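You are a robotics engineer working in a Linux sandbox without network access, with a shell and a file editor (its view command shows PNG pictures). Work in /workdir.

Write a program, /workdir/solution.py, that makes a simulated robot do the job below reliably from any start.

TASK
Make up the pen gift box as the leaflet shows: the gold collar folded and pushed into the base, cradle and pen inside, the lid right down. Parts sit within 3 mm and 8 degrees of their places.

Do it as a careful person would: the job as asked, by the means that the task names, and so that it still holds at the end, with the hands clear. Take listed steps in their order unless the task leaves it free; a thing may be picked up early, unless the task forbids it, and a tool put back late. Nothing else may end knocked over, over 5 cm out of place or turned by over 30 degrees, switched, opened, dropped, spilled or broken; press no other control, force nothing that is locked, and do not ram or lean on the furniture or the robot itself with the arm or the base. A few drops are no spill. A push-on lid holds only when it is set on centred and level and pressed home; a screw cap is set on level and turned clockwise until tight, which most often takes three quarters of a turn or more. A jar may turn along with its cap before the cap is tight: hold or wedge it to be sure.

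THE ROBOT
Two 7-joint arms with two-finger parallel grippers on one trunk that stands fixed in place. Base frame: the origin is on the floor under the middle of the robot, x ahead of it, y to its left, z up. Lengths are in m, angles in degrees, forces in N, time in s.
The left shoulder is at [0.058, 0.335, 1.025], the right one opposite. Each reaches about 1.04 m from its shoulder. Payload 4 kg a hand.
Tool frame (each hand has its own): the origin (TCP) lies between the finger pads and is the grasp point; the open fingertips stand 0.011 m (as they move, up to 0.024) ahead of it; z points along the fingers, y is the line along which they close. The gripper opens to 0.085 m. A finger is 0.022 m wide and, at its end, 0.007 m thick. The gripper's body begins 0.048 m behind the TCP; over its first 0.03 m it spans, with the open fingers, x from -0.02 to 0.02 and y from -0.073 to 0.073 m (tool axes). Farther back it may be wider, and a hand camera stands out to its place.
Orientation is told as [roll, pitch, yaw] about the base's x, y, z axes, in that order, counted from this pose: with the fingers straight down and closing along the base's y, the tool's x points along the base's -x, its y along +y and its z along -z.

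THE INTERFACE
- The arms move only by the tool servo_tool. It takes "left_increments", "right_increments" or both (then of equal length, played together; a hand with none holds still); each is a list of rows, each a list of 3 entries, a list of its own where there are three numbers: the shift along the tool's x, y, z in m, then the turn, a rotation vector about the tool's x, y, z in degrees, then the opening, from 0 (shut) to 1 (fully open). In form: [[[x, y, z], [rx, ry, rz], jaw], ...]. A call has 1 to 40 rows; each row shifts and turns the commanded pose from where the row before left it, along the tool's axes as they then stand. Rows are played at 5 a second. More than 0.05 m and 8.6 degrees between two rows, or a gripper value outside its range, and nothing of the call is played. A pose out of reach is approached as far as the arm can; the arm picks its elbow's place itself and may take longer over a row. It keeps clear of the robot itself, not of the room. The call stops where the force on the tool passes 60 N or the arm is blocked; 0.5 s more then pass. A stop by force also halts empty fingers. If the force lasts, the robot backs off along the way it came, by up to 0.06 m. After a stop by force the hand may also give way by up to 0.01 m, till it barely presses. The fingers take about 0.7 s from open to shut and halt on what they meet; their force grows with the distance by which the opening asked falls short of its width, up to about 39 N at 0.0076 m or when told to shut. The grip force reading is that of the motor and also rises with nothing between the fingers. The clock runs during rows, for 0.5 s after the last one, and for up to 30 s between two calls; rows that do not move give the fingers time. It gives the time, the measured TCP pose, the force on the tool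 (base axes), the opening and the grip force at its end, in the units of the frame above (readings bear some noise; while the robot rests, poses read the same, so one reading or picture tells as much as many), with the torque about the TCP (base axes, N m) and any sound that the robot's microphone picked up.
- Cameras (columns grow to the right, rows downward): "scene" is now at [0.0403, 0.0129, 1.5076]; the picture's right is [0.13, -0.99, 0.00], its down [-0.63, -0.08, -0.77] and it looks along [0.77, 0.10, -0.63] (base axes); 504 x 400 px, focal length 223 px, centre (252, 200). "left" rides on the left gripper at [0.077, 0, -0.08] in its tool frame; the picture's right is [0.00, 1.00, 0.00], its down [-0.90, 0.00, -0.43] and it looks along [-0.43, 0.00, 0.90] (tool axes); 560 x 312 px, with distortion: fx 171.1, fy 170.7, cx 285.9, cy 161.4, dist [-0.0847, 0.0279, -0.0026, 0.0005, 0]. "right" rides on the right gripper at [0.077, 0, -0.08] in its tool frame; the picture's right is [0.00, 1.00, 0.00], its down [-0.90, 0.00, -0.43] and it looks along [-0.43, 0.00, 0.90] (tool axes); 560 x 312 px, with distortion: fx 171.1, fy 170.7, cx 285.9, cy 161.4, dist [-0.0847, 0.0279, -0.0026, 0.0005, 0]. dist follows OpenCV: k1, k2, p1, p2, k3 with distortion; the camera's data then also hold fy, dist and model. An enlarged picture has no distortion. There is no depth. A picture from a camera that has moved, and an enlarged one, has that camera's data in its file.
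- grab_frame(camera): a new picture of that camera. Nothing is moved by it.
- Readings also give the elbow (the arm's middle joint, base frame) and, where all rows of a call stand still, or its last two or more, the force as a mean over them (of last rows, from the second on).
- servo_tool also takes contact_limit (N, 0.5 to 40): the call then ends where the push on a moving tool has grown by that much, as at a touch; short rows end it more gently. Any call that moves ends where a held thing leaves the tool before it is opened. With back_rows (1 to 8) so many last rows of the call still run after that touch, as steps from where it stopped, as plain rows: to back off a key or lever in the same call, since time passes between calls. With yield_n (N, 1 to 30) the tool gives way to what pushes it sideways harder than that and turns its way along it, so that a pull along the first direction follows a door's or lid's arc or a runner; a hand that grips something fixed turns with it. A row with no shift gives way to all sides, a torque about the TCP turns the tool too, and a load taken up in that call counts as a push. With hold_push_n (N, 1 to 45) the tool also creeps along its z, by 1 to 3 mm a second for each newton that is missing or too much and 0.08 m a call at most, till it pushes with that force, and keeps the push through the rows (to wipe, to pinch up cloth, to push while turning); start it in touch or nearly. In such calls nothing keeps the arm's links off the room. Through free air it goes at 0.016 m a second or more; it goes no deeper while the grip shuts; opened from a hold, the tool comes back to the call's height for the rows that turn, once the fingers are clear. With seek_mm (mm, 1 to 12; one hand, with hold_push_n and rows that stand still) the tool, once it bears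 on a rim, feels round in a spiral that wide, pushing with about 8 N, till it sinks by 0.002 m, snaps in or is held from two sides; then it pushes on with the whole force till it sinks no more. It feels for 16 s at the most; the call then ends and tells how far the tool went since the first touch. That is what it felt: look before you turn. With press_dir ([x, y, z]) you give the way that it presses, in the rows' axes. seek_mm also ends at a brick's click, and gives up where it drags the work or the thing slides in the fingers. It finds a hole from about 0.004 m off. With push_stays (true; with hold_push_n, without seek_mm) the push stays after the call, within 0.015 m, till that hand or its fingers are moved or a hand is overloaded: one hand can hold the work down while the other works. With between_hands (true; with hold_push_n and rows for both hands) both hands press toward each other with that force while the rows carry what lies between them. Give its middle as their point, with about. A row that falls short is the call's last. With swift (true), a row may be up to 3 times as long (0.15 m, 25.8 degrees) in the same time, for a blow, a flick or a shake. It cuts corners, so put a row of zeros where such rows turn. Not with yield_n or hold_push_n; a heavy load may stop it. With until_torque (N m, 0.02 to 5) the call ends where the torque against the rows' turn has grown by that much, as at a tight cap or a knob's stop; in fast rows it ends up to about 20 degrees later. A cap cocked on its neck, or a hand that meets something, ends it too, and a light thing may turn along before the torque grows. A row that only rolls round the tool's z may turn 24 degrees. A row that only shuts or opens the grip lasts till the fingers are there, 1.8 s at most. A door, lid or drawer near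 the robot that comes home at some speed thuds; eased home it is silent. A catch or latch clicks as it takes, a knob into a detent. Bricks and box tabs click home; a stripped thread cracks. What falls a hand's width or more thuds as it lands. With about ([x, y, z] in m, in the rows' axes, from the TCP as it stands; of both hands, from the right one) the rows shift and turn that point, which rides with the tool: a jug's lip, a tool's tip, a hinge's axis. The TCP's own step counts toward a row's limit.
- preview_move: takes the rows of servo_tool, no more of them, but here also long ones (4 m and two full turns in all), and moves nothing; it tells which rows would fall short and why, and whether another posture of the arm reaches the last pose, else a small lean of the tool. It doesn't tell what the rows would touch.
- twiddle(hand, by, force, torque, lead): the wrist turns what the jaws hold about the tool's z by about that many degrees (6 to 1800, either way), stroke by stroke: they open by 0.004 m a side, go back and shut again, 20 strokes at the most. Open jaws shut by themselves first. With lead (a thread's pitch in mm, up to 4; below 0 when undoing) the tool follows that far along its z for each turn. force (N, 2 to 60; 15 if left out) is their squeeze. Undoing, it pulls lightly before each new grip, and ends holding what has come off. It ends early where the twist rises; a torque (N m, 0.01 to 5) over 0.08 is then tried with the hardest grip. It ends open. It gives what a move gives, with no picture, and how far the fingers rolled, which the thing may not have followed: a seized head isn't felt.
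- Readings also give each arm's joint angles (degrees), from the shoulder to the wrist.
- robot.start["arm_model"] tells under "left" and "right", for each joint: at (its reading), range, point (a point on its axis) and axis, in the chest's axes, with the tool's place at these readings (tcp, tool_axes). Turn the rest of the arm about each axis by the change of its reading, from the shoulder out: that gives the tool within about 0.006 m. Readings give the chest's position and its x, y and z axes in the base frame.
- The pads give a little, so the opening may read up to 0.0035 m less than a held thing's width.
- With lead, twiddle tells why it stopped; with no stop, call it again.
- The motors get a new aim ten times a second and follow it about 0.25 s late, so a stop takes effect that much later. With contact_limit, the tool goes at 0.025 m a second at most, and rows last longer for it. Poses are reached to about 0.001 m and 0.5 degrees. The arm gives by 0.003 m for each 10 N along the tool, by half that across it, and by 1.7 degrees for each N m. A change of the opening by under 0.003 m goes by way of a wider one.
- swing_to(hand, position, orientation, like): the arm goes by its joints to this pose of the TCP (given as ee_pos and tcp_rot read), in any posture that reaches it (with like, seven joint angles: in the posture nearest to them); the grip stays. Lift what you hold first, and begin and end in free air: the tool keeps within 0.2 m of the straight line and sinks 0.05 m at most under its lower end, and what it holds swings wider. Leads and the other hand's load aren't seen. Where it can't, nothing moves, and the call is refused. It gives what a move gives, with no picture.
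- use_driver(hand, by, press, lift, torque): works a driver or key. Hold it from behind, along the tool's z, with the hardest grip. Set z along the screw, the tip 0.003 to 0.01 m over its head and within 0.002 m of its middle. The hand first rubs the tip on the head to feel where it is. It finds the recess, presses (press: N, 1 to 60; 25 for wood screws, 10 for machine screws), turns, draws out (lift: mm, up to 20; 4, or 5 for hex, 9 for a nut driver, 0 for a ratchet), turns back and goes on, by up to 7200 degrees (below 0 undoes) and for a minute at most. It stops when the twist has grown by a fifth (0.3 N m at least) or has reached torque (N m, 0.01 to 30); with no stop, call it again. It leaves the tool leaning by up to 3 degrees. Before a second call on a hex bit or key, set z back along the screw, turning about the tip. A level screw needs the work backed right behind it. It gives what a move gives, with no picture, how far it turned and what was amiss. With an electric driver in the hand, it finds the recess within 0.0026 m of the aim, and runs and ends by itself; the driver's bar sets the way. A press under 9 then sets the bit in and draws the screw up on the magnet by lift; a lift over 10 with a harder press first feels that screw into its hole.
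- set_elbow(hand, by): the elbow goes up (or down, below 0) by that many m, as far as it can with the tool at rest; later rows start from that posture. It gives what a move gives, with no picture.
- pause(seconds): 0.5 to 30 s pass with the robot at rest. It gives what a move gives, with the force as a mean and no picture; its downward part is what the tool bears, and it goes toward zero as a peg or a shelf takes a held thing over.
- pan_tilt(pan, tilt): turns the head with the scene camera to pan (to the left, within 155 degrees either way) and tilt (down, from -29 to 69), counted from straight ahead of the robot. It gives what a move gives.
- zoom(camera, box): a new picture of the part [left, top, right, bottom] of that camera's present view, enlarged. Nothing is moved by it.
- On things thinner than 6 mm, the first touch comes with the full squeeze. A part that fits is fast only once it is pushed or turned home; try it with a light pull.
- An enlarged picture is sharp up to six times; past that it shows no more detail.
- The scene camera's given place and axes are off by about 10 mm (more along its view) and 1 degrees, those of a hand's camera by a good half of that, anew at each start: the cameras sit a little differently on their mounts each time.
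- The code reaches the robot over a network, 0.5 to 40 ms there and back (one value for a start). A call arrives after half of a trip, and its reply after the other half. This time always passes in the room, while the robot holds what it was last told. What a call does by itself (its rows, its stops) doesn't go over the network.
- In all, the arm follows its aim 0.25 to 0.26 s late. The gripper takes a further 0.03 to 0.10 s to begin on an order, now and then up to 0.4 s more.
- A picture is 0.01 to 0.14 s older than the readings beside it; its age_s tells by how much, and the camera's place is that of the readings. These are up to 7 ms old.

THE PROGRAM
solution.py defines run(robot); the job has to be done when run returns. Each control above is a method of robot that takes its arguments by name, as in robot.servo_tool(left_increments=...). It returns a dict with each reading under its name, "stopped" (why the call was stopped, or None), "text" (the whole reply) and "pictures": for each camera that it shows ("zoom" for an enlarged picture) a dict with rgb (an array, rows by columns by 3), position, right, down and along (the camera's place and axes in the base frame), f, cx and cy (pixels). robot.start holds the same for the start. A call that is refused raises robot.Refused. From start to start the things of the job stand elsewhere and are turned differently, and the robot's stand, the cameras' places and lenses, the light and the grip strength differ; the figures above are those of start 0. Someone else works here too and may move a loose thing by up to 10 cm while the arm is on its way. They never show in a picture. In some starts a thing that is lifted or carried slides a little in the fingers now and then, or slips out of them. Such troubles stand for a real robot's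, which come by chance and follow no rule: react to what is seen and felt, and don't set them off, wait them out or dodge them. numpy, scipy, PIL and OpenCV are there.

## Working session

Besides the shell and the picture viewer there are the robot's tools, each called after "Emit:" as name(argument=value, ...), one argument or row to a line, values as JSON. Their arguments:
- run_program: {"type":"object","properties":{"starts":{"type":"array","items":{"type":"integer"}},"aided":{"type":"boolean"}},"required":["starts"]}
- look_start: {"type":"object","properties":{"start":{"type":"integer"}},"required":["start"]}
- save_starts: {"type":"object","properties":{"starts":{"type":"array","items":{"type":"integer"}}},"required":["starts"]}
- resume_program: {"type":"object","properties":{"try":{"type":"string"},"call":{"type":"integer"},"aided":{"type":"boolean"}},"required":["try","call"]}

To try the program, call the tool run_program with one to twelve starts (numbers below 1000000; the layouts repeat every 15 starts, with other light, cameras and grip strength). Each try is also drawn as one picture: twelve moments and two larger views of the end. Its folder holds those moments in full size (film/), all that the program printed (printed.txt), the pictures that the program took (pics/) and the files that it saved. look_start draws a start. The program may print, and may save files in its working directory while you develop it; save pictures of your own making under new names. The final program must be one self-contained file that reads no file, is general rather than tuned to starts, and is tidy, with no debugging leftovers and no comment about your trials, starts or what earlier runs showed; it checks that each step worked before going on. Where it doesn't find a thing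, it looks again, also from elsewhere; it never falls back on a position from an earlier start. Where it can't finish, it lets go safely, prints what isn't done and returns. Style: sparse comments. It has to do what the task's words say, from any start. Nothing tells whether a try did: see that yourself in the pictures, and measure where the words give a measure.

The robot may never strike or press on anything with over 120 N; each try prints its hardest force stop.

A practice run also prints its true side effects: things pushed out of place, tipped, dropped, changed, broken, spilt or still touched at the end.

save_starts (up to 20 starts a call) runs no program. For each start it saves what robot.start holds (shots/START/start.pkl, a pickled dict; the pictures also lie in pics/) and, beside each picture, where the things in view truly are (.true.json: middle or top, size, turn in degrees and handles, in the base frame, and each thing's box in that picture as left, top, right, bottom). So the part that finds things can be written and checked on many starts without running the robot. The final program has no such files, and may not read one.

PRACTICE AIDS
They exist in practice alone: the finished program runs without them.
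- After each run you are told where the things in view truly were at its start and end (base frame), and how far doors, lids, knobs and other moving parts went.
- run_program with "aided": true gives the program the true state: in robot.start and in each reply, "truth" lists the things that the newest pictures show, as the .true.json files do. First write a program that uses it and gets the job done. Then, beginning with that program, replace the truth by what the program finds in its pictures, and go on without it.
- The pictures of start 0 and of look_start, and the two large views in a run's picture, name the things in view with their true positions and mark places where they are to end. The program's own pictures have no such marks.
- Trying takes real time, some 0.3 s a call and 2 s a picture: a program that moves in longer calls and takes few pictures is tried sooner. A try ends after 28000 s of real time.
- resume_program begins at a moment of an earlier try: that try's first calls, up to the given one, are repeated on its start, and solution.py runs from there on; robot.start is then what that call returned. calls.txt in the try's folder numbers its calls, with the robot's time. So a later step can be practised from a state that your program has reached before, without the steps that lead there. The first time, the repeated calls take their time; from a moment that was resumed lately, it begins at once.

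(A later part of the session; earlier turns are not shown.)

```bash
cd /workdir; cat dev/src/50_bench.py
```

```text
Grip = namedtuple('Grip', 'cost arm p R gap blocker')


class Bench:
    """Looking at the table, and picking things up and putting them down on it."""
    MIDDLE, HALF, CELL = np.array([0.72, 0.0]), (0.3, 0.6), 0.003
    CARRY = 0.06

    def __init__(self, robot):
        self.rig = Rig(robot)
        self.arms = self.rig.arms
        self.cameras = {name: Camera(name) for name in ('scene', 'left', 'right')}
        self.lenses = dict(robot.start['pictures'])
        self.table = 0.74
        self.things, self.packed = {}, []
        self.overview = self.top = self.bare = None

    def picture(self, name, points=None, margin=0.025):
        """A view from a camera, enlarged to the points."""
        lens = self.lenses[name]
        self.rig.rest()
        size = np.array(lens['rgb'].shape[1::-1])
        middle, half = size / 2, size / 2
        if points is not None:
            if name == 'scene':
                origin, axes = np.array(lens['position']), np.array([lens['right'], lens['down'], lens['along']]).T
            else:
                arm = getattr(self.rig, name)
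                origin, axes = arm.pos + arm.axes @ CAMERA_AT, arm.axes @ CAMERA_AXES
            local = (points - origin) @ axes
            depth = np.maximum(local[:, 2:], 0.02)
            pixels, pad = local[:, :2] / depth * lens['f'] + [lens['cx'], lens['cy']], margin * lens['f'] / depth
            low, high = np.maximum((pixels - pad).min(0), 0), np.minimum((pixels + pad).max(0), size)
            half = half * np.clip(((high - low) / size).max(), 1 / 6, 1)
            middle = np.clip((low + high) / 2, half, size - half)
        reply = self.rig.call('zoom', camera=name, box=[int(round(v)) for v in (*(middle - half), *(middle + half))])
        about = solids('robot', [('robot', part) for arm in self.arms for part in arm.body(arm.name != name)])
        for thing in [*self.things.values(), *[arm.carried for arm in self.arms if arm.load]]:
            about += solids(thing.name, thing.parts())
        return View(self.cameras[name], reply['pictures']['zoom'], about)

    def rise(self, arm, height):
        if arm.p[2] < self.table + height - 0.01:
            arm.move(arm.within_reach(np.r_[arm.p[:2], self.table + height], arm.R), step=0.02)

    def park(self, arm):
        spot = np.array([0.45, 0.5 * arm.side, self.table + 0.26])
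        if np.linalg.norm(arm.p - spot) > 0.02:
            self.rise(arm, 0.12)
            arm.travel(spot, downward(0), OPEN)
            arm.unwind([-20, 18, 0, 93, 0, 69, 25])

    def look_from(self, arm, target, swing=0, tilt=14, distance=0.2):
        """Brings a hand's camera to face the target over the fingers."""
        R = downward(bearing(target - arm.shoulder) + swing * arm.side, tilt)
        self.rise(arm, 0.1)
        arm.travel(target - R @ (distance * np.array([-sin(14), 0, cos(14)]) + CAMERA_AT), R, OPEN)

    def grid(self, z):
        return level_grid([*self.MIDDLE, z], self.HALF, self.CELL)

    def survey(self, *names):
        """Parks the hands, maps the table top with the scene camera and notes where the things lie."""
        for arm in self.arms:
            self.park(arm)
        if self.overview is None:
            self.rig.call('pan_tilt', pan=0, tilt=49)
            self.lenses['scene'] = self.rig.call('grab_frame', camera='scene')['pictures']['scene']
        for name in names:
            self.things.pop(name, None)
        view = self.overview = self.picture('scene', np.array([[x, y, self.table] for x in (0.52, 1.0) for y in (-0.5, 0.5)]))
        pixels = view.project(self.grid(self.table))
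        bare = (view.sample(view.maps['table'], pixels) > 0.5) & view.shows(pixels)
        self.bare = cv2.morphologyEx(bare.astype(np.uint8), cv2.MORPH_CLOSE, np.ones((2, 2)))
        outlines, _ = cv2.findContours(self.bare, cv2.RETR_EXTERNAL, cv2.CHAIN_APPROX_SIMPLE)
        self.top = cv2.fillConvexPoly(np.zeros_like(self.bare), cv2.convexHull(max(outlines, key=cv2.contourArea)), 1)
        for name in names:
            thing = self.detect(name, view)
            if thing:
                self.things[name] = thing
                view.about += solids(name, thing.parts())

    def cells(self, points):
        cells = np.rint((points[..., :2] - self.MIDDLE + self.HALF) / self.CELL).astype(int)
        cells = np.clip(cells, 0, np.array(self.top.shape) - 1)
        return cells[..., 0], cells[..., 1]

    def refine(self, views, guess, reach=0.012):
        """Fits a thing that lies on the table near the guess."""
        z, roll, pitch = {'pen': (0.003, 0, 3), 'collar': (0.006, 0.5, 0.5)}.get(guess.name, (0.0004, 0, 0))
        found = fit(views, guess, [0.01, 0.01, z, roll, pitch, 8, *guess.kind.play], reach)
        if not top_fits(views[-1], found):
            found.match = 0.0
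        DBG.fit('', views, found)  #DBG
        return found

    def lying(self, name, p, yaw):
        return Thing(name, [*p[:2], self.table + BLOCK_HEIGHT * (name == 'collar')], spin(yaw * Z))

    def detect(self, name, view, near=None):
        """The best match for a thing in a view, or None."""
        kind = KINDS[name]
        z = self.lying(name, [0, 0], 0).p[2] + kind.height / 2
        grid = self.grid(z) if near is None else level_grid([*near[:2], z], (0.22, 0.22), self.CELL)
        taken = [thing.p for other, thing in self.things.items() if other != name and thing.kind.colours[0] == kind.colours[0]]
        found = [self.refine([view], self.lying(name, p, yaw))
                 for p, yaw in sightings(view, kind.colours, kind.length, kind.width, grid, self.top[self.cells(grid)] > 0)
                 if all(np.linalg.norm((p - other)[:2]) > 0.025 for other in taken)]
        best = max(found, key=lambda thing: thing.match, default=None)
        return best if best and best.match > (0.35 if name == 'rest' else 0.5) else None

    def find(self, name):
        """A thing as last seen; if it has not been seen, the hands' cameras look for it from several places."""
        for arm, x, y in product(self.arms, (0.62, 0.82), (0.3, 0.05)):
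            if name not in self.things and not arm.load:
                target = np.array([x, y * arm.side, self.table])
                self.look_from(arm, target, 0, 25, 0.3)
                thing = self.detect(name, self.picture(arm.name), target)
                self.park(arm)
                if thing:
                    self.things[name] = thing
        if name not in self.things:
            raise Setback(f'the {name} is nowhere to be seen')
        return self.things[name]

    def sight(self, name, arm, earlier=()):
        """Measures a thing with a hand's camera, searching around where it was if it has moved."""
        guess = self.things[name]
        view = self.picture(arm.name, guess.points())
        thing = self.refine([*earlier, view], guess)
        if min(*thing.matches, thing.match) < 0.6:
            view = self.picture(arm.name)
            thing = self.detect(name, view, guess.p)
            if thing is None:
                raise Setback(f'the {name} is not where it was')
        self.things[name] = thing
        return thing, view

    def sight_neighbours(self, name, arm):
        near = [thing for other, thing in self.things.items()
                if other not in (name, 'support', 'box', *self.packed) and thing.clearance(self.things[name].spread()) < 0.035]
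        view = near and self.picture(arm.name)
        for thing in near:
            seen = self.refine([view], thing)
            if seen.match > 0.6:
                self.things[thing.name] = seen

    def aim_scene(self, thing, view=None):
        """Brings the scene camera's picture into line with a thing that a hand's camera has measured."""
        scene = self.cameras['scene']
        seen = fit([view or self.picture('scene', thing.points(), 0.04)], thing, [0], 0.015, [scene])
        DBG.say('aim', seen.match, (seen.offsets[0] - scene.offset) * ([1e3] * 3 + [1] * 3))  #DBG
        if seen.match > 0.5:
            scene.offset = seen.offsets[0]

    def calibrate(self):
        """Works out how the cameras sit, and the table's height, from views of the flat collar."""
        for camera in self.cameras.values():
            camera.offset = np.zeros(6)
        self.things = {}
        self.survey()
        kind = KINDS['collar']
        spots = sightings(self.overview, kind.colours, kind.length, kind.width, self.grid(self.table + BLOCK_HEIGHT), self.top > 0, 1)
        collar = self.lying('collar', *spots[0]) if spots else self.find('collar')
        from_scene, views, places = collar.p, [], []
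        for arm in self.arms:
            for swing, tilt, distance in [(0, 10, 0.28), (70, 30, 0.21), (0, 20, 0.2), (-70, 30, 0.21), (-20, 5, 0.2)]:
                self.look_from(arm, collar.p, swing, tilt, distance)
                views.append(self.picture(arm.name, collar.points(), 0.03 if swing or tilt > 10 else 0.08))
                spots = sightings(views[-1], kind.colours, kind.length, kind.width, level_grid(collar.p, (0.2, 0.2), 0.004), count=1)
                if not spots:
                    raise Setback('the collar is not in view')
                places.append(spots[0][0])
                collar = self.lying('collar', np.median(places, 0), spots[0][1] if len(places) == 1 else collar.yaw)
            self.park(arm)
        hands = [self.cameras[arm.name] for arm in self.arms]
        collar = fit(views, collar, [0.02, 0.02, 0.02, 0, 0, 8], 0.028, hands)
        DBG.fit('calibration', views[:1], collar)  #DBG
        if min(collar.matches) < 0.8:
            raise Setback('the views of the collar do not agree')
        for camera, offset in zip(hands, collar.offsets):
            camera.offset = offset
        self.cameras['scene'].offset[:3] = self.overview.axes.T @ (collar.p - from_scene)
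        self.aim_scene(collar, self.overview)
        self.table = collar.p[2] - BLOCK_HEIGHT
        self.things['support'] = Thing('support', collar.p - Z * BLOCK_HEIGHT, collar.R)
        DBG.say('table', self.table, *[c.offset * ([1e3] * 3 + [1] * 3) for c in hands])  #DBG

    def crowding(self, points, *ignored):
        """How deep the points reach into the room around other things, and the thing that is most in the way."""
        depths = {name: np.clip(0.003 - thing.clearance(points + Z * 0.0025), 0, 0.015)
                  for name, thing in self.things.items() if name not in (*ignored, *self.packed)}
        worst = max(depths, key=depths.get, default=None)
        return sum(depths.values()), worst if worst and depths[worst] > 0.0025 else None

    def grip_pose(self, thing, azimuth, tilt, shift):
        kind = thing.kind
        R = thing.R @ downward(azimuth, tilt)
        tip = thing.at([shift, 0, kind.low + 0.011 * sin(tilt)]) + (R[:, 2] - thing.R[:, 2] * (R[:, 2] @ thing.R[:, 2])) * 0.006
        lowest = tip[2] - 0.011 * abs(R[2, 0])
        return tip - R[:, 2] * fingertip(kind.grip) + Z * max(0.0, self.table + 0.0005 - lowest), R

    def plan_grip(self, thing, arms, goal):
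        """The easiest grip across the thing from which the arm also reaches the goal, or None."""
        kind, options = thing.kind, []
        tilts, shifts = ((4, 12, 20, 30), (0.012, 0.026, 0.04)) if thing.name == 'pen' else ((15, 25, 35, 42), (0.012, 0.026))
        for arm, flip, tilt, skew, shift in product(arms, (0, 180), tilts, (0, 12, -12, 23, -23), (0, *shifts, *np.negative(shifts))):
            p, R = self.grip_pose(thing, flip + skew, tilt, shift)
            spare = min(arm.spare_reach(p, R), arm.spare_reach(p + Z * 0.05, R))
            swing = abs(wrap(bearing(R[:, 0]) - bearing(p - arm.shoulder)))
            if spare < 0 or swing > 120:
                continue
            load = thing.squeezed(p, R)
            end, axes = load.hand_for(self.turned_for(arm, load, goal))
            if min(arm.spare_reach(end, axes), arm.spare_reach(end + Z * 0.06, axes)) > 0:
                cost = tilt / 25 + abs(skew) / 12 + abs(shift) * 40 + swing / 200 + max(0, 0.015 - spare) * 50
                options += [(cost + 0.012 / slack, arm, p, R, skew, slack, load) for slack in (0.014, 0.007)]
        best = None
        for cost, arm, p, R, skew, slack, load in sorted(options, key=lambda option: option[0]):
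            if best and cost > best.cost:
                break
            gap = min(OPEN, (kind.grip + 0.024 * abs(sin(skew))) / cos(skew) + slack)
            points = p + np.r_[finger_points(gap), finger_points(kind.grip)] @ R.T
            depth, blocker = self.crowding(np.r_[points, load.carried_by(p, R).spread()] if skew else points, thing.name)
            if not best or cost + 1200 * depth < best.cost:
                best = Grip(cost + 1200 * depth, arm, p, R, gap, blocker)
        return best

    @staticmethod
    def turned_for(arm, load, goal):
        """The goal the way round in which the hand leans to its own side."""
        return goal.facing(unit(goal.p - arm.shoulder - Y * arm.side * 0.3) * np.sign(load.R[0, 0]))

    def grasp(self, arm, p, R, thing):
        """Goes straight down to the pose and shuts the fingers on the thing."""
        grip, gap = thing.kind.grip, arm.gap
        arm.settle(0.001)
        if arm.lower(p, 2.5) > (0.003 if thing.name == 'pen' else 0.005):
            raise Setback(f'something beside the {thing.name} is under the fingers')
        arm.move(gap=max(0.0, grip - 0.0065), rows=4)
        arm.move(rows=2)
        DBG.say('grasp', arm.name, thing.name, 'width', arm.width, 'force', arm.read('gripper_force'), arm.force, (arm.pos - p) * 1e3)  #DBG
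        if not grip - 0.004 < arm.width < grip + 0.003:
            arm.move(gap=gap, rows=4)
            raise Setback(f'the fingers missed the {thing.name}')
        arm.load = thing.squeezed(arm.pos, arm.axes)
        for name in [thing.name] + self.packed * (thing.name == 'box'):
            self.things.pop(name, None)

    def approach(self, name, goal):
        """Brings a hand over a thing, measures it from two places, and gives the grip for it."""
        thing, arms, views = self.find(name), self.arms, []
        for _ in range(8):
            grip = self.plan_grip(thing, arms, goal) or self.plan_grip(thing, self.arms, goal)
            if grip is None:
                raise Setback(f'the {name} is out of reach')
            _, arm, p, R, gap, _ = grip
            if [arm] != arms:
                self.park(self.rig.other(arm))
                arms, views = [arm], []
            if len(views) == 2:
                DBG.say('grip', name, grip.cost, 'gap', gap, 'tilt', np.degrees(np.arccos(-R[2, 2])), 'at', (p - thing.p) @ thing.R * 1e3, grip.blocker)  #DBG
                return grip
            aside = R[:, 1] * np.sign(R[:, 1] @ (arm.shoulder - p)) * 0.05
            self.rise(arm, 0.07)
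            arm.travel(p + (Z * 0.045 if views else Z * 0.095 + aside), R, gap)
            before = thing
            thing, view = self.sight(name, arm, views)
            if not views:
                self.sight_neighbours(name, arm)
            views = views + [view] if np.linalg.norm(thing.p - before.p) < (0.005 if views else 0.025) else []
        raise Setback(f'the {name} does not lie still')

    def take(self, name, grip):
        _, arm, p, R, gap, _ = grip
        arm.travel(p + Z * (KINDS[name].height + 0.006), R, gap)
        self.grasp(arm, p, R, self.things[name])
        arm.move(arm.within_reach(arm.p + Z * self.CARRY, R), step=0.02)
        self.check_load(arm)
        return arm

    def check_load(self, arm, *more_views):
        """Measures how the thing sits in the fingers."""
        guess = arm.carried
        if abs(arm.width - guess.kind.grip) > 0.0045:
            raise Setback(f'the {guess.name} has slipped out')
        views = [*more_views, self.picture(arm.name, guess.points(), 0.015)]
        roll = 0 if guess.name == 'pen' else 0.8
        seen = fit(views, guess, [0.004, 0.0006, 0.002, roll, 2, 0.8], 0.008)
        if seen.match < 0.8:
            tries = [fit(views, guess.nudged([x, 0, 0, 0, pitch]), [0.01, 0.0006, 0.005, roll, 8, 0.8], 0.014)
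                     for x, pitch in product((0, -0.015, 0.015), (0, -15, 15))]
            loose = max(tries, key=lambda thing: thing.match)
            seen = loose if loose.match > seen.match + 0.05 else seen
        DBG.fit('held', views, seen)  #DBG
        if seen.match < 0.45:
            raise Setback(f'the {guess.name} does not sit in the fingers')
        arm.carry(seen)

    def let_go(self, arm, widen=0.008):
        arm.load = None
        arm.move(gap=min(OPEN, arm.width + widen), rows=3)
        arm.move(rows=1)
        arm.move(arm.within_reach(arm.p + Z * 0.06, arm.R), step=0.015)

    def put_down(self, arm, spot):
        goal = self.turned_for(arm, arm.load, spot)
        p, R = arm.load.hand_for(goal)
        arm.travel(p + Z * self.CARRY, R)
        self.check_load(arm)
        p, R = arm.load.hand_for(goal)
        arm.move(p + Z * 0.03, R, step=0.02)
        if arm.lower(p, 2.5, 0.005) > 0.008:
            arm.move(p + Z * self.CARRY, step=0.02)
            raise Setback(f'something lies where the {spot.name} was to go')
        self.things[spot.name] = arm.carried.placed(goal.p, goal.R)
        self.let_go(arm)

    def free_spot(self, name, spare_reach):
        """The roomiest place for a thing near the middle of the table, within the reach asked for."""
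        bare, view = self.bare.copy(), self.overview
        if name in self.things:
            own = np.zeros(view.rgb.shape[:2], np.uint8)
            cv2.fillConvexPoly(own, cv2.convexHull(view.project(self.things[name].points()).astype(np.int32)), 1)
            bare |= view.sample(cv2.dilate(own, np.ones((7, 7))), view.project(self.grid(self.table)))
        room = cv2.distanceTransform(bare & cv2.erode(self.top, np.ones((13, 13))), cv2.DIST_L2, 3) * self.CELL
        jaws = np.array([[x, s * (KINDS[name].grip / 2 + 0.011), 0] for x in (-0.012, 0.012) for s in (1, -1)])
        rim = np.r_[Thing(name, np.zeros(3), np.eye(3)).spread(), jaws]
        options = []
        for x, y, yaw in product(np.arange(0.52, 0.8, 0.009), np.arange(-0.3, 0.31, 0.015), (90, 75, 105, 60, 120)):
            clear = room[self.cells(rim @ spin(yaw * Z).T + [x, y, 0])].min()
            if clear > 0:
                options.append((min(clear, 0.025) - 0.03 * np.hypot(x - 0.6, y) - abs(yaw - 90) * 5e-5, x, y, yaw))
        best, loose = None, [thing for other, thing in self.things.items() if other in SEATS and other not in (name, *self.packed)]
        for score, x, y, yaw in sorted(options, reverse=True):
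            if best and score < best[0]:
                break
            spot = self.lying(name, [x, y], yaw)
            needed, wished = spare_reach(spot)
            score += 0.3 * np.clip(wished, -0.025, 0) - 0.3 * sum(max(0, 0.028 - spot.clearance(thing.spread(0.4))) for thing in loose)
            if needed > 0 and (not best or score > best[0]):
                best = score, spot
        if not best:
            raise Setback(f'there is no room for the {name}')
        DBG.say('spot', name, best[1].p * 1e3, best[1].yaw, 'score', best[0])  #DBG
        return best[1]
```

```bash
cd /workdir; cat dev/src/60_job.py dev/src/90_debug.py; cat dev/build.py
```

```text
class Job(Bench):
    """The steps of the leaflet."""
    CREASED, CARRY_BEND, PINCH = 40, 60, 0.034

    def placing_reach(self, box):
        """The reach that the worse hand has to spare when it sets something into the box."""
        lean = box.facing(Y).yaw
        return min(arm.spare_reach(box.p + Z * 0.11, downward(lean + 90 + 90 * arm.side, 25)) for arm in self.arms)

    def collar_reach(self, base):
        tray = Thing('collar', base.p + Z * 0.07, base.facing(Y).R, [self.CARRY_BEND] * 4)
        spare = [arm.spare_reach(*self.tab_pose(tray, k)) for arm, k in zip(self.arms, (2, 3))]
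        return min(*spare, max(arm.spare_reach(base.p + Z * 0.06, downward(tray.yaw - 90, 12)) for arm in self.arms))

    def handy(self, name, spot):
        """The reach to spare at a new place for a thing: what is needed, and what is wished for."""
        placing = self.placing_reach(spot)
        if name == 'base':
            return self.collar_reach(spot) - 0.005, placing - 0.015
        return (placing - 0.01, placing - 0.03) if name == 'box' else (placing + 0.1, 0)

    def shift(self, name):
        """Moves a thing to a free place within easy reach."""
        spot = self.free_spot(name, lambda spot: self.handy(name, spot))
        arm = self.take(name, self.approach(name, spot))
        self.put_down(arm, spot)
        if name == 'box':
            self.measure_box(arm)
        else:
            self.look_from(arm, spot.p)
            self.sight(name, arm)
        self.park(arm)

    def tab_pose(self, collar, k, bend=None, out=PINCH):
        """The tool pose that pinches an end tab over its top edge."""
        crease, axes = collar.flap(k, bend)
        return crease + axes[:, 0] * out, frame(-axes[:, 0], axes[:, 1] * np.sign(axes[0, 1]))

    def wall_pose(self, collar, k, bend, back=0.088):
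        """The tool pose that pinches a long wall from its end."""
        crease, axes = collar.flap(k, bend)
        away = np.sign(collar.flap(k, 0)[1][0, 0])
        return crease + axes[:, 0] * 0.021 - collar.R[:, 0] * back, frame(collar.R[:, 0], axes[:, 0] * away)

    def plan_edge_grip(self, collar, arms):
        options = []
        for arm, way, tilt in product(arms, (1, -1), (0, 14)):
            turned = collar.facing(collar.R[:, 0] * way)
            crease, axes = turned.flap(2)
            R = downward(turned.yaw + 180, tilt)
            edge = crease + axes[:, 0] * 0.021
            p = edge - R[:, 2] * (fingertip(0.047) - 0.009)
            p[2] = max(p[2], self.table + fingertip(0.047) * cos(tilt) + 0.011 * sin(tilt))
            swing = wrap(bearing(R[:, 0]) - bearing(p - arm.shoulder))
            spare = arm.spare_reach(p + Z * 0.05, R)
            if turned.form[2] < 20 and spare > 0 and abs(swing) < 130:
                depth, _ = self.crowding(p + finger_points(0.064) @ R.T, 'collar', 'support')
                options.append((tilt / 14 + abs(swing) / 90 + max(0, 0.03 - spare) * 30 + 1200 * depth, arm, p, R, turned))
        if not options:
            raise Setback('no tab of the collar is within reach')
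        return min(options, key=lambda option: option[0])[1:]

    def take_blank(self):
        """Grips a flat end tab across its edges and lifts the collar."""
        collar, arms, looks = self.things['collar'], self.arms, 0
        for _ in range(6):
            arm, p, R, collar = self.plan_edge_grip(collar, arms if looks else self.arms)
            if looks == 2:
                break
            self.park(self.rig.other(arm))
            arm.travel(p + Z * (0.05 if looks else 0.11), R, 0.064)
            before = self.things['collar'] = collar
            collar, _ = self.sight('collar', arm)
            arms, looks = [arm], looks + 1 if np.linalg.norm(collar.p - before.p) < 0.006 else 0
        else:
            raise Setback('the collar does not lie still')
        arm.travel(p + Z * 0.022, R)
        self.grasp(arm, p, R, collar)
        arm.move(arm.p + Z * 0.05, step=0.012)
        return arm

    def see_collar(self, guess, arms, play=(0.004, 0.003, 0.004, 3, 5, 2, 8, 8, 5, 5)):
        """Measures the collar while it is in the hands."""
        views = [self.picture(arm.name, guess.points(), 0.015) for arm in arms]
        collar = fit(views, guess, play, 0.012)
        if collar.match < 0.75:
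            tries = [fit(views, guess.nudged([0, 0, -0.0016 * pitch, 0, -pitch]), play, 0.02) for pitch in (-10, 0, 10, 20)]
            collar = max(tries + [collar], key=lambda thing: thing.match)
        DBG.fit('held', views, collar)  #DBG
        if collar.match < 0.5:
            raise Setback('the collar does not sit in the fingers')
        return collar

    def present(self, holder, station):
        """Holds the collar's floor at the station."""
        for _ in range(3):
            if abs(holder.width - KINDS['collar'].grip) > 0.005:
                raise Setback('the collar has slipped out')
            collar = self.see_collar(holder.carried, [holder])
            holder.carry(collar)
            if np.linalg.norm(collar.at(-X * HINGE_X) - station.at(-X * HINGE_X)) < 0.0025 and np.linalg.norm(collar.p - station.p) < 0.002:
                break
            holder.sync()
            holder.move(*holder.load.hand_for(station), rows=3)
            holder.move(rows=1)
        return collar

    def pinch(self, arm, p, R):
        arm.settle(0.001)
        arm.move(p, R, step=0.015)
        arm.move(gap=0.0, rows=5)
        arm.move(rows=2)
        DBG.say('pinch', arm.name, arm.width, arm.force, self.rig.other(arm).force)  #DBG
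        if not 0.0006 < arm.width < 0.004:
            raise Setback('the fingers missed the card')

    def crease_wall(self, holder, worker, collar, k):
        start = collar.form[k]
        worker.move(*self.wall_pose(collar, k, start, 0.135), 0.032)
        self.pinch(worker, *self.wall_pose(collar, k, start))
        bends = [*np.linspace(start, 112, 19)[1:], *np.linspace(112, 60, 8)[1:]]
        self.rig.play({worker: [(*self.wall_pose(collar, k, bend), 0.0) for bend in bends]})
        worker.move(gap=0.017, rows=3)
        worker.move(worker.p - collar.R[:, 0] * 0.06)
        holder.load.form[k] = 55

    def crease_tabs(self, holder, worker, collar):
        """Takes a tab in each hand and bends both; gives the tray as it then hangs."""
        worker.move(*self.tab_pose(collar, 3, out=0.078), 0.036)
        self.pinch(worker, *self.tab_pose(collar, 3))
        worker.carry(collar)
        holder.load = None
        holder.move(gap=0.068, rows=3)
        holder.move(holder.p + Z * 0.04)
        seen = self.see_collar(collar.nudged([0, 0, -0.005, 0, 3.5, 0, 0, 0, -3.5, 3.5]), [holder])
        holder.move(holder.p + collar.R[:, 0] * 0.05)
        holder.travel(*self.tab_pose(seen, 2, out=0.09), 0.036)
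        holder.raise_elbow(self.table + 0.4)
        self.pinch(holder, *self.tab_pose(seen, 2))
        holder.carry(seen)
        holder.move(*self.tab_pose(collar, 2, seen.form[2]), rows=3)
        turns = [(seen.form[2], collar.form[3]), (55, 115), (115, 55), (self.CARRY_BEND, self.CARRY_BEND)]
        bends = np.vstack([np.linspace(a, b, int(np.abs(np.subtract(a, b)).max() / 5) + 2)[1:] for a, b in zip(turns, turns[1:])])
        self.rig.play({arm: [(*self.tab_pose(collar, k, bend), 0.0) for bend in bends[:, k - 2]] for arm, k in ((holder, 2), (worker, 3))})
        DBG.say('swept', holder.force, worker.force)  #DBG
        return Thing('collar', collar.p, collar.R, [*collar.form[:2], self.CARRY_BEND, self.CARRY_BEND])

    def carry_tray(self, tray, p, R, step=0.02):
        """Moves both hands together so that the tray comes to p, R."""
        turn = turn_of(R @ tray.R.T)
        n = int(max(np.linalg.norm(p - tray.p) / step, np.linalg.norm(turn) / 4)) + 1
        shares = [*np.arange(1, n + 1) / n, 1.0]
        for arm in self.arms:
            arm.carry(tray)
        self.rig.play({arm: [(tray.p + (p - tray.p) * t + spin(turn * t) @ (arm.p - tray.p), spin(turn * t) @ arm.R, arm.gap) for t in shares]
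                       for arm in self.arms})
        return tray.placed(p, R)

    def fold_collar(self):
        """Creases all four walls in the air and sets the tray on the base's rim."""
        holder = self.take_blank()
        worker = self.rig.other(holder)
        station = Thing('collar', [0.6, 0, self.table + 0.144], spin(90 * holder.side * Z))
        holder.travel(*holder.load.hand_for(station))
        p, R = self.wall_pose(station, 0, 0, 0.17)
        worker.travel(p + Z * 0.04, R, 0.032)
        collar = self.present(holder, station)
        for k in sorted((0, 1), key=lambda k: station.flap(k, 0)[0][0]):
            for _ in range(3):
                if collar.form[k] < self.CREASED:
                    self.crease_wall(holder, worker, collar, k)
                    collar = self.present(holder, station)
        tray = self.crease_tabs(holder, worker, collar)
        for _ in range(4):
            base = self.things['base'].facing(tray.R[:, 0])
            tray = self.carry_tray(tray, base.p + Z * 0.085, base.R)
            tray = self.see_collar(tray, self.arms, (0.003, 0.003, 0.003, 2, 2, 2, 6, 6, 3, 3))
            seen = self.sight('base', holder)[0].facing(tray.R[:, 0])
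            if np.linalg.norm(seen.p - base.p) < 0.01:
                break
        tray = self.carry_tray(tray, seen.p + Z * (BASE_HEIGHT + 0.01), seen.R)
        self.things['collar'] = self.carry_tray(tray, seen.p + Z * BASE_HEIGHT, seen.R, 0.004)
        for arm in self.arms:
            arm.load = None
        self.rig.play({arm: arm.line(gap=0.017, rows=4) for arm in self.arms})
        self.rig.play({arm: arm.line(arm.p - arm.R[:, 2] * 0.05, rows=4) for arm in self.arms})

    def presser(self, thing, height, gap):
        """A hand, brought over the thing, and its pose with both fingertips on the long axis at that height."""
        options = [(arm, downward(thing.facing(Y).yaw - 90, tilt)) for tilt in (0, 6, 12) for arm in sorted(self.arms, key=lambda arm: -arm.side * thing.p[1])]
        arm, R = next((option for option in options if option[0].spare_reach(thing.p + Z * 0.07, option[1]) > 0), options[-2])
        self.park(self.rig.other(arm))
        p = thing.p + Z * (height + 0.011 * abs(R[2, 0])) - R[:, 2] * fingertip(gap)
        self.rise(arm, 0.1)
        arm.travel(np.r_[p[:2], self.table + 0.12], R, gap)
        return arm, p, R

    def press_collar(self):
        base = self.things['base']
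        arm, bottom, R = self.presser(base, FLOOR + CARD, 0.076)
        tray = self.see_collar(self.things['collar'], [arm], (0.004, 0.004, 0.002, 4, 2, 3, 6, 6, 6, 6))
        if np.linalg.norm((tray.p - base.p)[:2]) > 0.007:
            raise Setback('the collar is not over the base')
        arm.move(bottom + Z * 0.026, step=0.02)
        arm.settle(0.001)
        short = arm.lower(bottom, 20, 0.016)
        DBG.say('pressed', short, arm.force, arm.width, (arm.pos-bottom)*1e3, DBG.where('base'))  #DBG
        arm.move(np.r_[bottom[:2], arm.pos[2] + 0.012], step=0.006)
        self.rise(arm, 0.12)
        if short > 0.003:
            raise Setback('the collar did not go down')
        del self.things['base'], self.things['collar']
        self.things['box'] = Thing('box', base.p, base.R)
        self.measure_box(arm)

    def collar_step(self):
        self.survey('collar', 'base', 'lid', 'cradle', 'pen', 'rest')
        self.find('collar')
        base = self.find('base')
        if self.collar_reach(base) < 0.005 or abs(wrap(base.yaw - 90, 180)) > 32:
            self.shift('base')
        self.fold_collar()
        self.press_collar()

    def seated(self, name):
        box = self.things['box']
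        return Thing(name, box.at(Z * SEATS[name]), box.R)

    def measure_box(self, arm):
        """Measures the box and what is in it from two places."""
        views = []
        for _ in range(6):
            before = self.things['box']
            self.things.update({name: self.seated(name) for name in self.packed})
            self.look_from(arm, before.p + Z * 0.02, 0, 42 if views else 14)
            box, view = self.sight('box', arm, views)
            views = views + [view] if np.linalg.norm(box.p - before.p) < (0.004 if views else 0.012) else []
            if len(views) == 2:
                break
        else:
            raise Setback('the box does not stand still')
        for name in self.packed:
            self.things[name] = fit(views, self.seated(name), [0.003, 0.001, 0.002, 0, 1.5, 1], 0.005)
            DBG.fit('packed', views, self.things[name])  #DBG
        self.aim_scene(box)

    def box_stands(self, view):
        """Whether the scene camera shows the box where it was measured."""
        box = self.things['box']
        seen = fit([view], box, [0.008, 0.008, 0, 0, 0, 4], 0.008)
        DBG.say('stands', seen.match, (seen.p - box.p) * 1e3, wrap(seen.yaw - box.yaw, 180))  #DBG
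        return seen.match > 0.45 and np.linalg.norm(seen.p - box.p) < 0.0025 and abs(wrap(seen.yaw - box.yaw)) < 2

    def goal_for(self, name):
        """The place of a part: under the middle of the collar's top edges, or for the pen in its cradle."""
        box, goal = self.things['box'], self.seated(name)
        if name == 'pen':
            shift = (self.things['cradle'].p - box.p) @ box.R * [0.5, 0.5, 0]
        else:
            edges = [crease + axes[:, 0] * FLAP for crease, axes in (flap_frame(k, box.form[k]) for k in range(4))]
            shift = [(edges[2][0] + edges[3][0]) / 2, (edges[0][1] + edges[1][1]) / 2]
        return goal.nudged(shift)

    def fetch(self, name):
        """Brings the box within reach of both hands and picks up the next part for it."""
        self.survey(*[other for other in ('lid', 'cradle', 'pen', 'rest') if other not in self.packed])
        if 'box' not in self.things or not self.box_stands(self.overview):
            self.survey('box', *self.packed)
            box = self.find('box')
            self.measure_box(min(self.arms, key=lambda arm: np.linalg.norm(box.p - arm.shoulder)))
        if self.placing_reach(self.things['box']) < 0.005:
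            self.shift('box')
        grip = self.approach(name, self.goal_for(name))
        if grip.blocker in ('box', *SEATS):
            self.shift(grip.blocker)
            grip = self.approach(name, self.goal_for(name))
        return self.take(name, grip)

    def hover(self, arm):
        """Holds the load just over its place, and gives the tool pose at that place."""
        name, height = arm.load.name, self.CARRY
        for _ in range(7):
            goal = self.turned_for(arm, arm.load, self.goal_for(name))
            p, R = arm.load.hand_for(goal)
            arm.travel(p + Z * (height - SEATS[name]), R)
            view = self.picture('scene', np.r_[self.things['box'].points(), arm.carried.points()], 0.02)
            if not self.box_stands(view):
                arm.travel(arm.p + Y * arm.side * 0.24 + Z * 0.02, R)
                self.measure_box(self.rig.other(arm))
                self.park(self.rig.other(arm))
                height = self.CARRY
                continue
            self.check_load(arm, view)
            before, (p, R) = (p, R), arm.load.hand_for(goal)
            if np.linalg.norm(p - before[0]) < 0.002 and np.linalg.norm(turn_of(R @ before[1].T)) < 1.5 and height < self.CARRY:
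                break
            height = RIM + 0.012
        else:
            raise Setback(f'the {name} does not come to rest over the box')
        arm.move(p + Z * (RIM + 0.004 - SEATS[name]), R, rows=2)
        arm.settle(0.0005, 4)
        return p, R

    def cradle_step(self):
        arm = self.fetch('cradle')
        for _ in range(4):
            p, R = self.hover(arm)
            short = arm.lower(p, 6, 0.008)
            DBG.say('cradle down', (arm.pos - p) * 1e3, arm.force)  #DBG
            if short < 0.005:
                break
            arm.move(p + Z * self.CARRY, step=0.015)
        else:
            raise Setback('the cradle does not go in')
        self.let_go(arm, 0.0033)
        self.packed.append('cradle')
        self.measure_box(arm)

    def pen_step(self):
        arm = self.fetch('pen')
        p, R = self.hover(arm)
        arm.move(p + Z * 0.008, rows=3)
        arm.settle(0.0005)
        arm.lower(p, 2.5, 0.002)
        DBG.say('pen down', (arm.pos - p) * 1e3, arm.force)  #DBG
        self.let_go(arm, 0.005)
        self.packed.append('pen')
        self.measure_box(arm)

    def lid_step(self):
        arm = self.fetch('lid')
        for _ in range(4):
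            p, R = self.hover(arm)
            short = arm.lower(p, 14, 0.012)
            DBG.say('lid push', (arm.pos - p) * 1e3, arm.force, arm.read('torque'))  #DBG
            if short < 0.004:
                break
            arm.move(p + Z * 0.04, step=0.01)
        else:
            raise Setback('the lid does not go on')
        self.let_go(arm)

    def recover(self):
        for arm in self.arms:
            arm.sync()
            if arm.load:
                if arm.width > arm.gap + 0.003:
                    arm.lower(arm.p - Z * 0.2, 3)
                self.let_go(arm, 0.0033)

    def work(self):
        steps = [('cameras', self.calibrate), ('collar', self.collar_step), ('cradle', self.cradle_step), ('pen', self.pen_step), ('lid', self.lid_step)]
        for name, step in steps:
            for _ in range(2):
                try:
                    DBG.step(name)  #DBG
                    step()
                    DBG.say('DONE', name, DBG.where('base', 'collar', 'cradle', 'pen', 'lid'))  #DBG
                    break
                except Setback as why:
                    print(f'{name}: {why}')
                    DBG.trace()  #DBG
                    self.recover()
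            else:
                print('Not done:', name)
                break
        for arm in self.arms:
            self.park(arm)


def run(robot):
    DBG.begin(robot)  #DBG
    Job(robot).work()
    DBG.end()  #DBG


import pickle, traceback, os, time
np.set_printoptions(precision=2, suppress=True, linewidth=200)
class DBG:
    T = {}; n = 0; now = {}; calls = 0; rig = None; inhand = {}
    NAMES = {'base': 'pen box base', 'box': 'pen box base', 'closed': 'pen box base', 'collar': 'gold card collar', 'cradle': 'velvet pen cradle', 'pen': 'lacquer pen', 'lid': 'pen box lid', 'rest': 'pen rest'}
    @classmethod
    def begin(c, robot):
        c.T = {}; c.n = 0; c.calls = 0; c.inhand = {}; c.rig = None
        c.note(robot.start)
        plain = getattr(Rig, 'plain', Rig.call); Rig.plain = plain
        def call(rig, tool, **kw):
            r = plain(rig, tool, **kw); c.calls += 1; c.rig = rig
            c.note(r)
            if 'left_joint angles' in r and tool != 'zoom':
                with open('joints.txt', 'a') as f: f.write('%d %s L %s %s R %s %s\n' % (c.calls, c.stack().ljust(40), np.round(r['left_joint angles']).astype(int), np.round(np.array(r['left_ee_pos'])*1e3), np.round(r['right_joint angles']).astype(int), np.round(np.array(r['right_ee_pos'])*1e3)))
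            if r['stopped'] and 'as much as was asked' not in r['stopped']: c.say('STOP', r['stopped'][:150], c.stack())
            for k in r:
                if 'sound' in k or 'heard' in k or 'microph' in k or ('out of reach' in k and tool != 'set_elbow'): c.say('NOTE', k, str(r[k])[:150], c.stack())
            return r
        Rig.call = call
    @staticmethod
    def stack(): return '>'.join([f.name for f in traceback.extract_stack() if f.name not in ('call', 'play', 'run', 'work', '<module>', 'stack', 'note')][-4:])
    @classmethod
    def note(c, r):
        if 'clock' in r: c.now = r
        rig = c.rig
        held = {c.NAMES[a.load.name]: a for a in (rig.arms if rig else ()) if a.load}
        c.inhand = {k: v for k, v in c.inhand.items() if k in held and v[0] is held[k]}
        for o in r.get('truth') or []:
            name, old = o['name'], c.T.get(o['name'])
            if name in held:
                a = held[name]; rel = (np.array(o['centre'])-a.pos) @ a.axes*1e3
                if name in c.inhand and np.abs(rel-c.inhand[name][1]).max() > 2.5 and 'crease' not in c.stack():
                    c.say('SLIDE', name, c.inhand[name][1].round(1), '->', rel.round(1), 'tilt', o.get('tilt'), 'z', o['centre'][2], 'w', a.width, c.stack())
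                c.inhand[name] = a, rel
            elif old and rig and 'wall' not in name and not ('pen box base' in held and name != 'pen box lid' and np.linalg.norm(np.subtract(o['centre'], held['pen box base'].pos)) < 0.06):
                d = np.linalg.norm(np.subtract(o['centre'], old['centre']))
                near = min(np.linalg.norm(a.pos-old['centre']) for a in rig.arms)
                if d > 0.006 and 'press_collar' not in c.stack(): c.say('MOVED', name, old['centre'], old.get('yaw'), '->', o['centre'], o.get('yaw'), 'tilt', o.get('tilt'), 'hand %.2f' % near, c.stack())
            c.T[name] = o
    @classmethod
    def say(c, *a):
        with open('log.txt', 'a') as f: print('[%d %.0fs]' % (c.calls, c.now.get('clock', 0)), *[round(float(x), 4) if isinstance(x, float) else x for x in a], file=f)
    @classmethod
    def where(c, *names):
        return ' '.join('%s%s y%s t%s' % (n, o['centre'], o.get('yaw'), o.get('tilt')) for n in names for o in [c.T.get(c.NAMES[n])] if o)
    @classmethod
    def step(c, name): c.say('=====', name)
    @classmethod
    def trace(c):
        import sys
        c.say('SETBACK', sys.exc_info()[1], 'at', ' > '.join('%s:%d' % (f.name, f.lineno) for f in traceback.extract_tb(sys.exc_info()[2])))
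    @classmethod
    def fit(c, tag, views, thing):
        key = thing.name; o = c.T.get(c.NAMES.get(key)); txt = ''
        scene = views[-1].camera.name == 'scene'
        if o:
            h = 0.00075 if key == 'collar' else o['size'][2]/2
            e = (thing.at([0, 0, h])-o['centre'])*1e3
            txt = 'err %s yaw %.1f' % (e.round(1), wrap(thing.yaw-o['yaw'], 180))
            if key == 'collar': txt += ' walls %s' % {k.split()[3][0]: round(v['now']) for k, v in c.T.items() if 'wall' in k}
            if tag == 'held' and key != 'pen': txt += ' t%s' % o.get('tilt')
            if scene and np.hypot(*e[:2]) > 25 and thing.match < 0.4: return
        elif scene and thing.match < 0.3: return
        c.n += 1
        c.say('#%d' % c.n, key, tag, views[-1].camera.name, (thing.p*1e3).round(1), 'tilt', np.degrees(thing.R[2, :2]).round(1), np.r_[thing.form[:4]*(1e3 if key == 'closed' else 1), thing.form[4:]*1e3].round(1) if len(thing.form) else '', 'm', np.array(thing.matches) if thing.match else 0, txt)
        pack = lambda t: (t.name, t.p, t.R, t.form)
        with open('fits.pkl', 'ab') as f: pickle.dump(dict(n=c.n, tag=tag, truth=dict(c.T), thing=pack(thing), guess=pack(thing.dbg[3]), play=thing.dbg[4], reach=thing.dbg[5],
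            views=[dict(cam=(v.camera.name, v.camera.white, v.camera.offset.copy()), about=[tuple(s) for s in v.about], png=cv2.imencode('.png', v.rgb.astype(np.uint8))[1],
                        pic=dict(position=v.origin, right=v.axes[:, 0], down=v.axes[:, 1], along=v.axes[:, 2], f=v.f, cx=v.centre[0]+0.5, cy=v.centre[1]+0.5)) for v in views]), f)
    @classmethod
    def end(c):
        c.say('end', 'cpu', time.process_time())
import glob, sys, re
final = 'final' in sys.argv
files = sorted(glob.glob('/workdir/dev/src/[1-8]*.py')) + ([] if final else ['/workdir/dev/src/90_debug.py'])
s = ''.join(open(f).read() for f in files)
if final: s = ''.join(l for l in s.splitlines(True) if '#DBG' not in l)
for extra in sys.argv[1:]:
    if extra.endswith('.py'): s += '\n' + open(extra).read()
open('/workdir/solution.py', 'w').write(s.rstrip('\n') + '\n')
compile(s, 'solution.py', 'exec'); print(len(s.splitlines()), 'lines')
```

```bash
cd /workdir; ls; ls -d */ | head -50; cat dev/sum.py dev/show.py; cat dev/lib.py; ls tries 2>/dev/null | tail -20
```

```text
dev
pics
runs
shots
solution.py
start0
tile.py
dev/
pics/
runs/
shots/
start0/
import sys, glob, re
pat = sys.argv[2] if len(sys.argv) > 2 else 'SETBACK|MOVED|STOP|NOTE|DONE lid'
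for d in sorted(glob.glob(f'/workdir/runs/{sys.argv[1]}*'), key=lambda d: (d.split('_start')[0], int(d.split('start')[1]))):
    print('--', d.split('/')[-1])
    try: L = [l for l in open(d+'/log.txt') if re.search(pat, l)]
    except OSError: continue
    for l in L[:int(sys.argv[3]) if len(sys.argv) > 3 else 12]: print('  ', l.rstrip()[:200])
import sys; sys.path.insert(0, '/workdir')
from dev.lib import *
ims, labels = [], []
for a in sys.argv[1:]:
    if ':' not in a: continue
    run, ns = a.split(':')
    for n in ns.split(','):
        views, t, f = replay(run, int(n))
        for v in views: ims.append(draw(v, [] if 'raw' in sys.argv else [t], 1.3, 'raw' not in sys.argv)); labels.append(f'{run} #{n} {t.name}')
sheet(ims, 2, labels=labels)
import glob, pickle, numpy as np
from dev.data import *
for f in sorted(glob.glob('/workdir/dev/src/[1-8]*.py')): exec(compile(open(f).read(), f, 'exec'))
class DBG:
    say = fit = step = trace = staticmethod(lambda *a, **k: None)
NAMES = {'base': 'pen box base', 'box': 'pen box base', 'closed': 'pen box base', 'collar': 'gold card collar', 'cradle': 'velvet pen cradle', 'pen': 'lacquer pen', 'lid': 'pen box lid', 'rest': 'pen rest'}
np.set_printoptions(precision=2, suppress=True, linewidth=200)
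def fits(run):
    with open(glob.glob(f'/workdir/runs/{run}/fits.pkl')[0], 'rb') as f:
        while True:
            try: yield pickle.load(f)
            except EOFError: return
def views_of(f):
    views = []
    for v in f['views']:
        c = Camera(v['cam'][0]); c.white, c.offset = v['cam'][1:]
        views.append(View(c, dict(v['pic'], rgb=cv2.imdecode(v['png'], 1)), [Solid(n, {'gold': 'card', 'wood': 'card'}.get(t, t), p) for n, t, p in v['about']]))
    return views
def replay(run, n):
    f = next(x for x in fits(run) if x['n'] == n)
    return views_of(f), Thing(*f['thing']), f
def err(thing, f):
    o = f['truth'][NAMES[thing.name]]; h = 0.00075 if thing.name == 'collar' else o['size'][2]/2
    return np.r_[(thing.at([0, 0, h])-o['centre'])*1e3, wrap(thing.yaw-o['yaw'], 180)]
def draw(view, things=(), scale=1.5, occl=True):
    im = cv2.resize(view.rgb.astype(np.uint8), None, fx=scale, fy=scale, interpolation=cv2.INTER_CUBIC)
    def P(uv): return tuple(int(x) for x in ((np.array(uv)+0.5)*scale-0.5)*16)
    if occl:
        g = np.stack(np.meshgrid(np.arange(0, view.size[0], 2.), np.arange(0, view.size[1], 2.)), -1)
        m = cv2.resize(view.hidden(g).astype(np.uint8), im.shape[1::-1], interpolation=cv2.INTER_NEAREST)
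        cv2.drawContours(im, cv2.findContours(m, cv2.RETR_LIST, cv2.CHAIN_APPROX_SIMPLE)[0], -1, (0, 120, 255), 1)
    for t in things:
        parts = t.parts()
        for r in outline(view, t.name, parts, 0.0):
            g = borders(view, parts[int(r[5])][0], r[None, 6:], r[None, 3:5], 3)[0]
            cv2.circle(im, P(r[6:]), 16, (0, 255, 0) if abs(g) < 0.6 else (0, 255, 255) if abs(g) < 1.3 else (255, 0, 255), -1, cv2.LINE_AA, 4)
    return im
def maps(view, names=('black', 'green', 'gold')):
    return (np.dstack([view.maps[n] for n in names])*255).astype(np.uint8)
```

```bash
cd /workdir; ls runs | tail -30; ls runs/023_start1; cat runs/023_start1/log.txt | cut -c1-220
```

```text
010_start1
011_start1
012_start0
012_start12
012_start2
012_start3
012_start5
012_start6
012_start7
012_start9
013_start1
014_start1
015_start1
016_start1
017_start1
018_start1
019_start1
020_start1
021_start0
021_start1
021_start2
021_start3
022_start1
022_start2
023_start1
023_start2
023_start3
023_start4
023_start5
023_start6
calls.txt
film
film.png
fits.pkl
joints.txt
log.txt
pics
printed.txt
solution.py
[0 0s] ===== cameras
[38 62s] #1 collar calibration left [658.  160.5 752.1] tilt [ 0. -0.] [0. 0. 0. 0.] m [0.99 0.99 1.   0.99 1.   1.   0.98 1.   1.   0.99] err [-0.   0.5 -0.2] yaw 0.3 walls {'l': 0, 'f': 0, 'b': 0, 'r': 0}
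[38 62s] aim 0.925 [-4.13 -2.33 10.08 -0.23 -0.26 -0.47]
[38 62s] table 0.7401 [ 8.25 -3.05  5.19 -0.36  0.36 -0.87] [ 2.82  1.96  9.37  0.01 -0.18  0.21]
[38 62s] DONE cameras base[0.817, 0.106, 0.752] y122.0 t0 collar[0.658, 0.16, 0.753] y-80.0 t0 cradle[0.771, 0.315, 0.751] y-175.0 t0 pen[0.764, -0.237, 0.746] y-12.0 t0 lid[0.715, -0.032, 0.75] y177.0 t0
[38 62s] ===== collar
[40 64s] #2 collar  scene [654.6 159.5 755.3] tilt [ 0.  -0.2] [-1.3  1.4  0.2  0.1] m [0.96] err [-3.4 -0.5  3.1] yaw -0.2 walls {'l': 0, 'f': 0, 'b': 0, 'r': 0}
[40 64s] #3 base  scene [821.4 105.  740.1] tilt [-0.  0.]  m [0.98] err [ 4.4 -1.   0.1] yaw -0.1
[40 64s] #4 lid  scene [713.1 -35.2 740.1] tilt [0. 0.]  m [0.9] err [-1.9 -3.2  0.1] yaw 0.0
[40 64s] #5 cradle  scene [773.4 318.7 740.1] tilt [0. 0.]  m [0.9] err [2.4 3.7 0.1] yaw -0.0
[40 64s] #6 pen  scene [ 764.5 -243.3  740. ] tilt [0. 0.]  m [0.88] err [ 0.5 -6.3  0. ] yaw -0.7
[40 64s] #7 rest  scene [ 646.6 -205.6  740.1] tilt [-0. -0.]  m [0.91] err [-3.4 -5.6  0.1] yaw 0.2
[40 64s] #8 rest  scene [1026.8  519.3  740.1] tilt [0. 0.]  m [0.5] err [376.8 719.3   0.1] yaw -0.8
[40 64s] spot base [574.   -90.   740.06] 90.0 score 0.0201
[43 73s] #9 base  left [816.6 105.7 740.2] tilt [0. 0.]  m [0.99] err [-0.4 -0.3  0.2] yaw 0.1
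[44 73s] #10 collar  left [657.6 159.9 753.3] tilt [ 0.1 -0.2] [-1.3  1.4  0.2 -0.2] m [1.] err [-0.4 -0.1  1. ] yaw 0.3 walls {'l': 0, 'f': 0, 'b': 0, 'r': 0}
[47 76s] #11 base  left [816.5 105.6 740.4] tilt [ 0. -0.]  m [0.99 0.99] err [-0.5 -0.4  0.4] yaw 0.1
[47 76s] grip base 2.0636 gap 0.072 tilt 25.0 at [ 5.41 -0.   26.69] None
[53 85s] grasp left base width 0.058 force 21.3 [-0.3 -0.2  0.2] [-0.27  1.25  0.96]
[56 87s] #12 base held left [816.  103.5 800.2] tilt [0.1 0. ]  m [0.99] err [ 0.  -0.5  0.2] yaw 0.2 t0
[57 90s] SLIDE pen box base [-0.9  0.1 16.9] -> [-2.3 -0.1 21.7] tilt 0 z 0.808 w 0.058 collar_step>shift>put_down>travel
[59 91s] #13 base held left [574.4 -89.3 796.7] tilt [0.4 0.2]  m [1.] err [-0.5 -0.3  0.7] yaw 0.4 t0
[68 103s] #14 base  left [575.1 -90.1 740.2] tilt [ 0. -0.]  m [0.99] err [ 0.1 -0.1  0.2] yaw -0.0
[73 112s] #15 collar  left [658.2 159.8 752.1] tilt [ 0.  -0.1] [-0.8  0.9  0.4 -0.2] m [1.] err [ 0.2 -0.2 -0.1] yaw 0.2 walls {'l': 0, 'f': 0, 'b': 0, 'r': 0}
[76 114s] #16 collar  left [657.9 160.1 751.9] tilt [ 0.  -0.1] [-0.1  0.7  0.6 -0.2] m [1.] err [-0.1  0.1 -0.3] yaw 0.2 walls {'l': 0, 'f': 0, 'b': 0, 'r': 0}
[81 121s] grasp left collar width 0.0472 force 22.5 [-0.3  0.5  0.3] [-0.06  0.43 -0.41]
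[86 128s] #17 collar held left [600.6   1.4 878.6] tilt [3.5 0.3] [ 0.3 -0.1 -3.1 -0.2] m [0.97] err [-0.4 -0.7  0.3] yaw -0.1 walls {'l': -4, 'f': 0, 'b': 0, 'r': 0} t4
[90 132s] #18 collar held left [600.1  -1.6 883.8] tilt [ 0.2 -0.1] [ 0.7  0.1 -3.2 -0.2] m [0.97] err [ 0.1 -0.6 -0.4] yaw 0.4 walls {'l': -4, 'f': 0, 'b': 0, 'r': 0} t0
[97 140s] pinch right 0.0017 [-0.6  0.3  0.4] [ 0.4 -0.5  0.6]
[102 149s] #19 collar held left [599.3  -1.2 884.6] tilt [-0.1 -0. ] [53.7  0.4 -2.9 -0.2] m [0.97] err [-0.7 -1.2  0.4] yaw -0.0 walls {'l': -3, 'f': 53, 'b': 0, 'r': -1} t0
[107 157s] pinch right 0.0017 [ 0.1  0.4 -0.2] [-0.1 -0.5  0.8]
[112 166s] #20 collar held left [599.9  -1.8 885. ] tilt [-0.1 -0.1] [53.9 53.8 -3.  -0.2] m [0.99] err [-0.1 -0.8  0.7] yaw 0.2 walls {'l': -3, 'f': 53, 'b': 53, 'r': -1} t0
[116 169s] #21 collar held left [599.1   0.1 884. ] tilt [-0.1 -0. ] [53.9 53.8 -2.9 -0.2] m [0.98] err [ 0.1 -0.9  0.7] yaw -0.3 walls {'l': -3, 'f': 53, 'b': 53, 'r': -1} t0
[123 178s] pinch right 0.002 [-0.9  0.5 -0.8] [ 1.  -0.1  0.1]
[127 181s] #22 collar held left [599.3  -0.3 878.4] tilt [-4.7 -0. ] [52.8 55.  -1.2  3.3] m [1.] err [ 0.3 -1.2  1.1] yaw -0.3 walls {'l': -1, 'f': 53, 'b': 53, 'r': -5} t5
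[133 193s] pinch left 0.0015 [0.3 0.1 0. ] [ 0.1  0.2 -0.4]
[136 205s] swept [ 0.3 -1.9 -1.1] [0.3 3.  0.4]
[140 208s] #23 collar held right [573.1 -89.5 824.6] tilt [0.5 0.4] [53.4 51.7 60.5 59.3] m [1.   0.37] err [0.1 0.5 0.3] yaw -0.1 walls {'l': 59, 'f': 53, 'b': 53, 'r': 60} t1
[141 208s] #24 base  left [575.2 -89.7 740. ] tilt [ 0. -0.]  m [0.99] err [0.2 0.3 0. ] yaw -0.1
[151 226s] #25 collar held right [575.5 -89.3 762.1] tilt [ 0.1 -1.1] [50.1 52.2 54.1 56.2] m [0.98] err [-0.5  0.7 -0.2] yaw -0.2 walls {'l': 55, 'f': 53, 'b': 53, 'r': 56} t1
[154 232s] pressed 0.0175 [-0.9 -0.1  6.6] 0.0763 [ 0.29  0.02 17.49] base[0.577, -0.09, 0.752] y90.0 t0
[156 235s] SETBACK the collar did not go down at work:1412 > collar_step:1278 > press_collar:1266
[156 235s] ===== collar
[160 241s] #26 collar  scene [592.8 -90.9 750.4] tilt [0. 0.] [ 0.  -0.2  0.  -0. ] m [0.35] err [ 15.8  -0.9 -11.9] yaw -1.4 walls {'l': 55, 'f': 53, 'b': 53, 'r': 56}
[160 241s] #27 lid  scene [745.8 -36.8 740.1] tilt [-0.  0.]  m [0.66] err [30.8 -4.8  0.1] yaw 0.1
[160 241s] #28 cradle  scene [773.  318.7 740.1] tilt [0. 0.]  m [0.83] err [2.  3.7 0.1] yaw 0.1
[160 241s] #29 pen  scene [ 764.5 -243.3  740. ] tilt [0. 0.]  m [0.84] err [ 0.5 -6.3  0. ] yaw -0.7
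[160 241s] #30 rest  scene [ 647.1 -206.3  740.1] tilt [-0. -0.]  m [0.74] err [-2.9 -6.3  0.1] yaw 0.1
[167 255s] #31 collar  left [584.2 -95.6 752.5] tilt [ 0. -0.] [-0.  0. -0. -0.] m [0.28] err [ 7.2 -5.6 -9.7] yaw -0.3 walls {'l': 55, 'f': 53, 'b': 53, 'r': 56}
[179 278s] #32 collar  right [582.7 -77.2 753.3] tilt [-0. -0.] [-0.  0.  0. -0.] m [0.21] err [ 5.7 12.8 -9. ] yaw 2.9 walls {'l': 55, 'f': 53, 'b': 53, 'r': 56}
[183 285s] #33 collar  right [584.7 -91.  754.3] tilt [-0. -0.] [-0.   0.   0.2  0.2] m [0.37] err [ 7.7 -1.  -8. ] yaw -0.3 walls {'l': 55, 'f': 53, 'b': 53, 'r': 56}
[192 305s] SETBACK the collar is nowhere to be seen at work:1412 > collar_step:1273 > find:830
[192 305s] end cpu 18.5084
```

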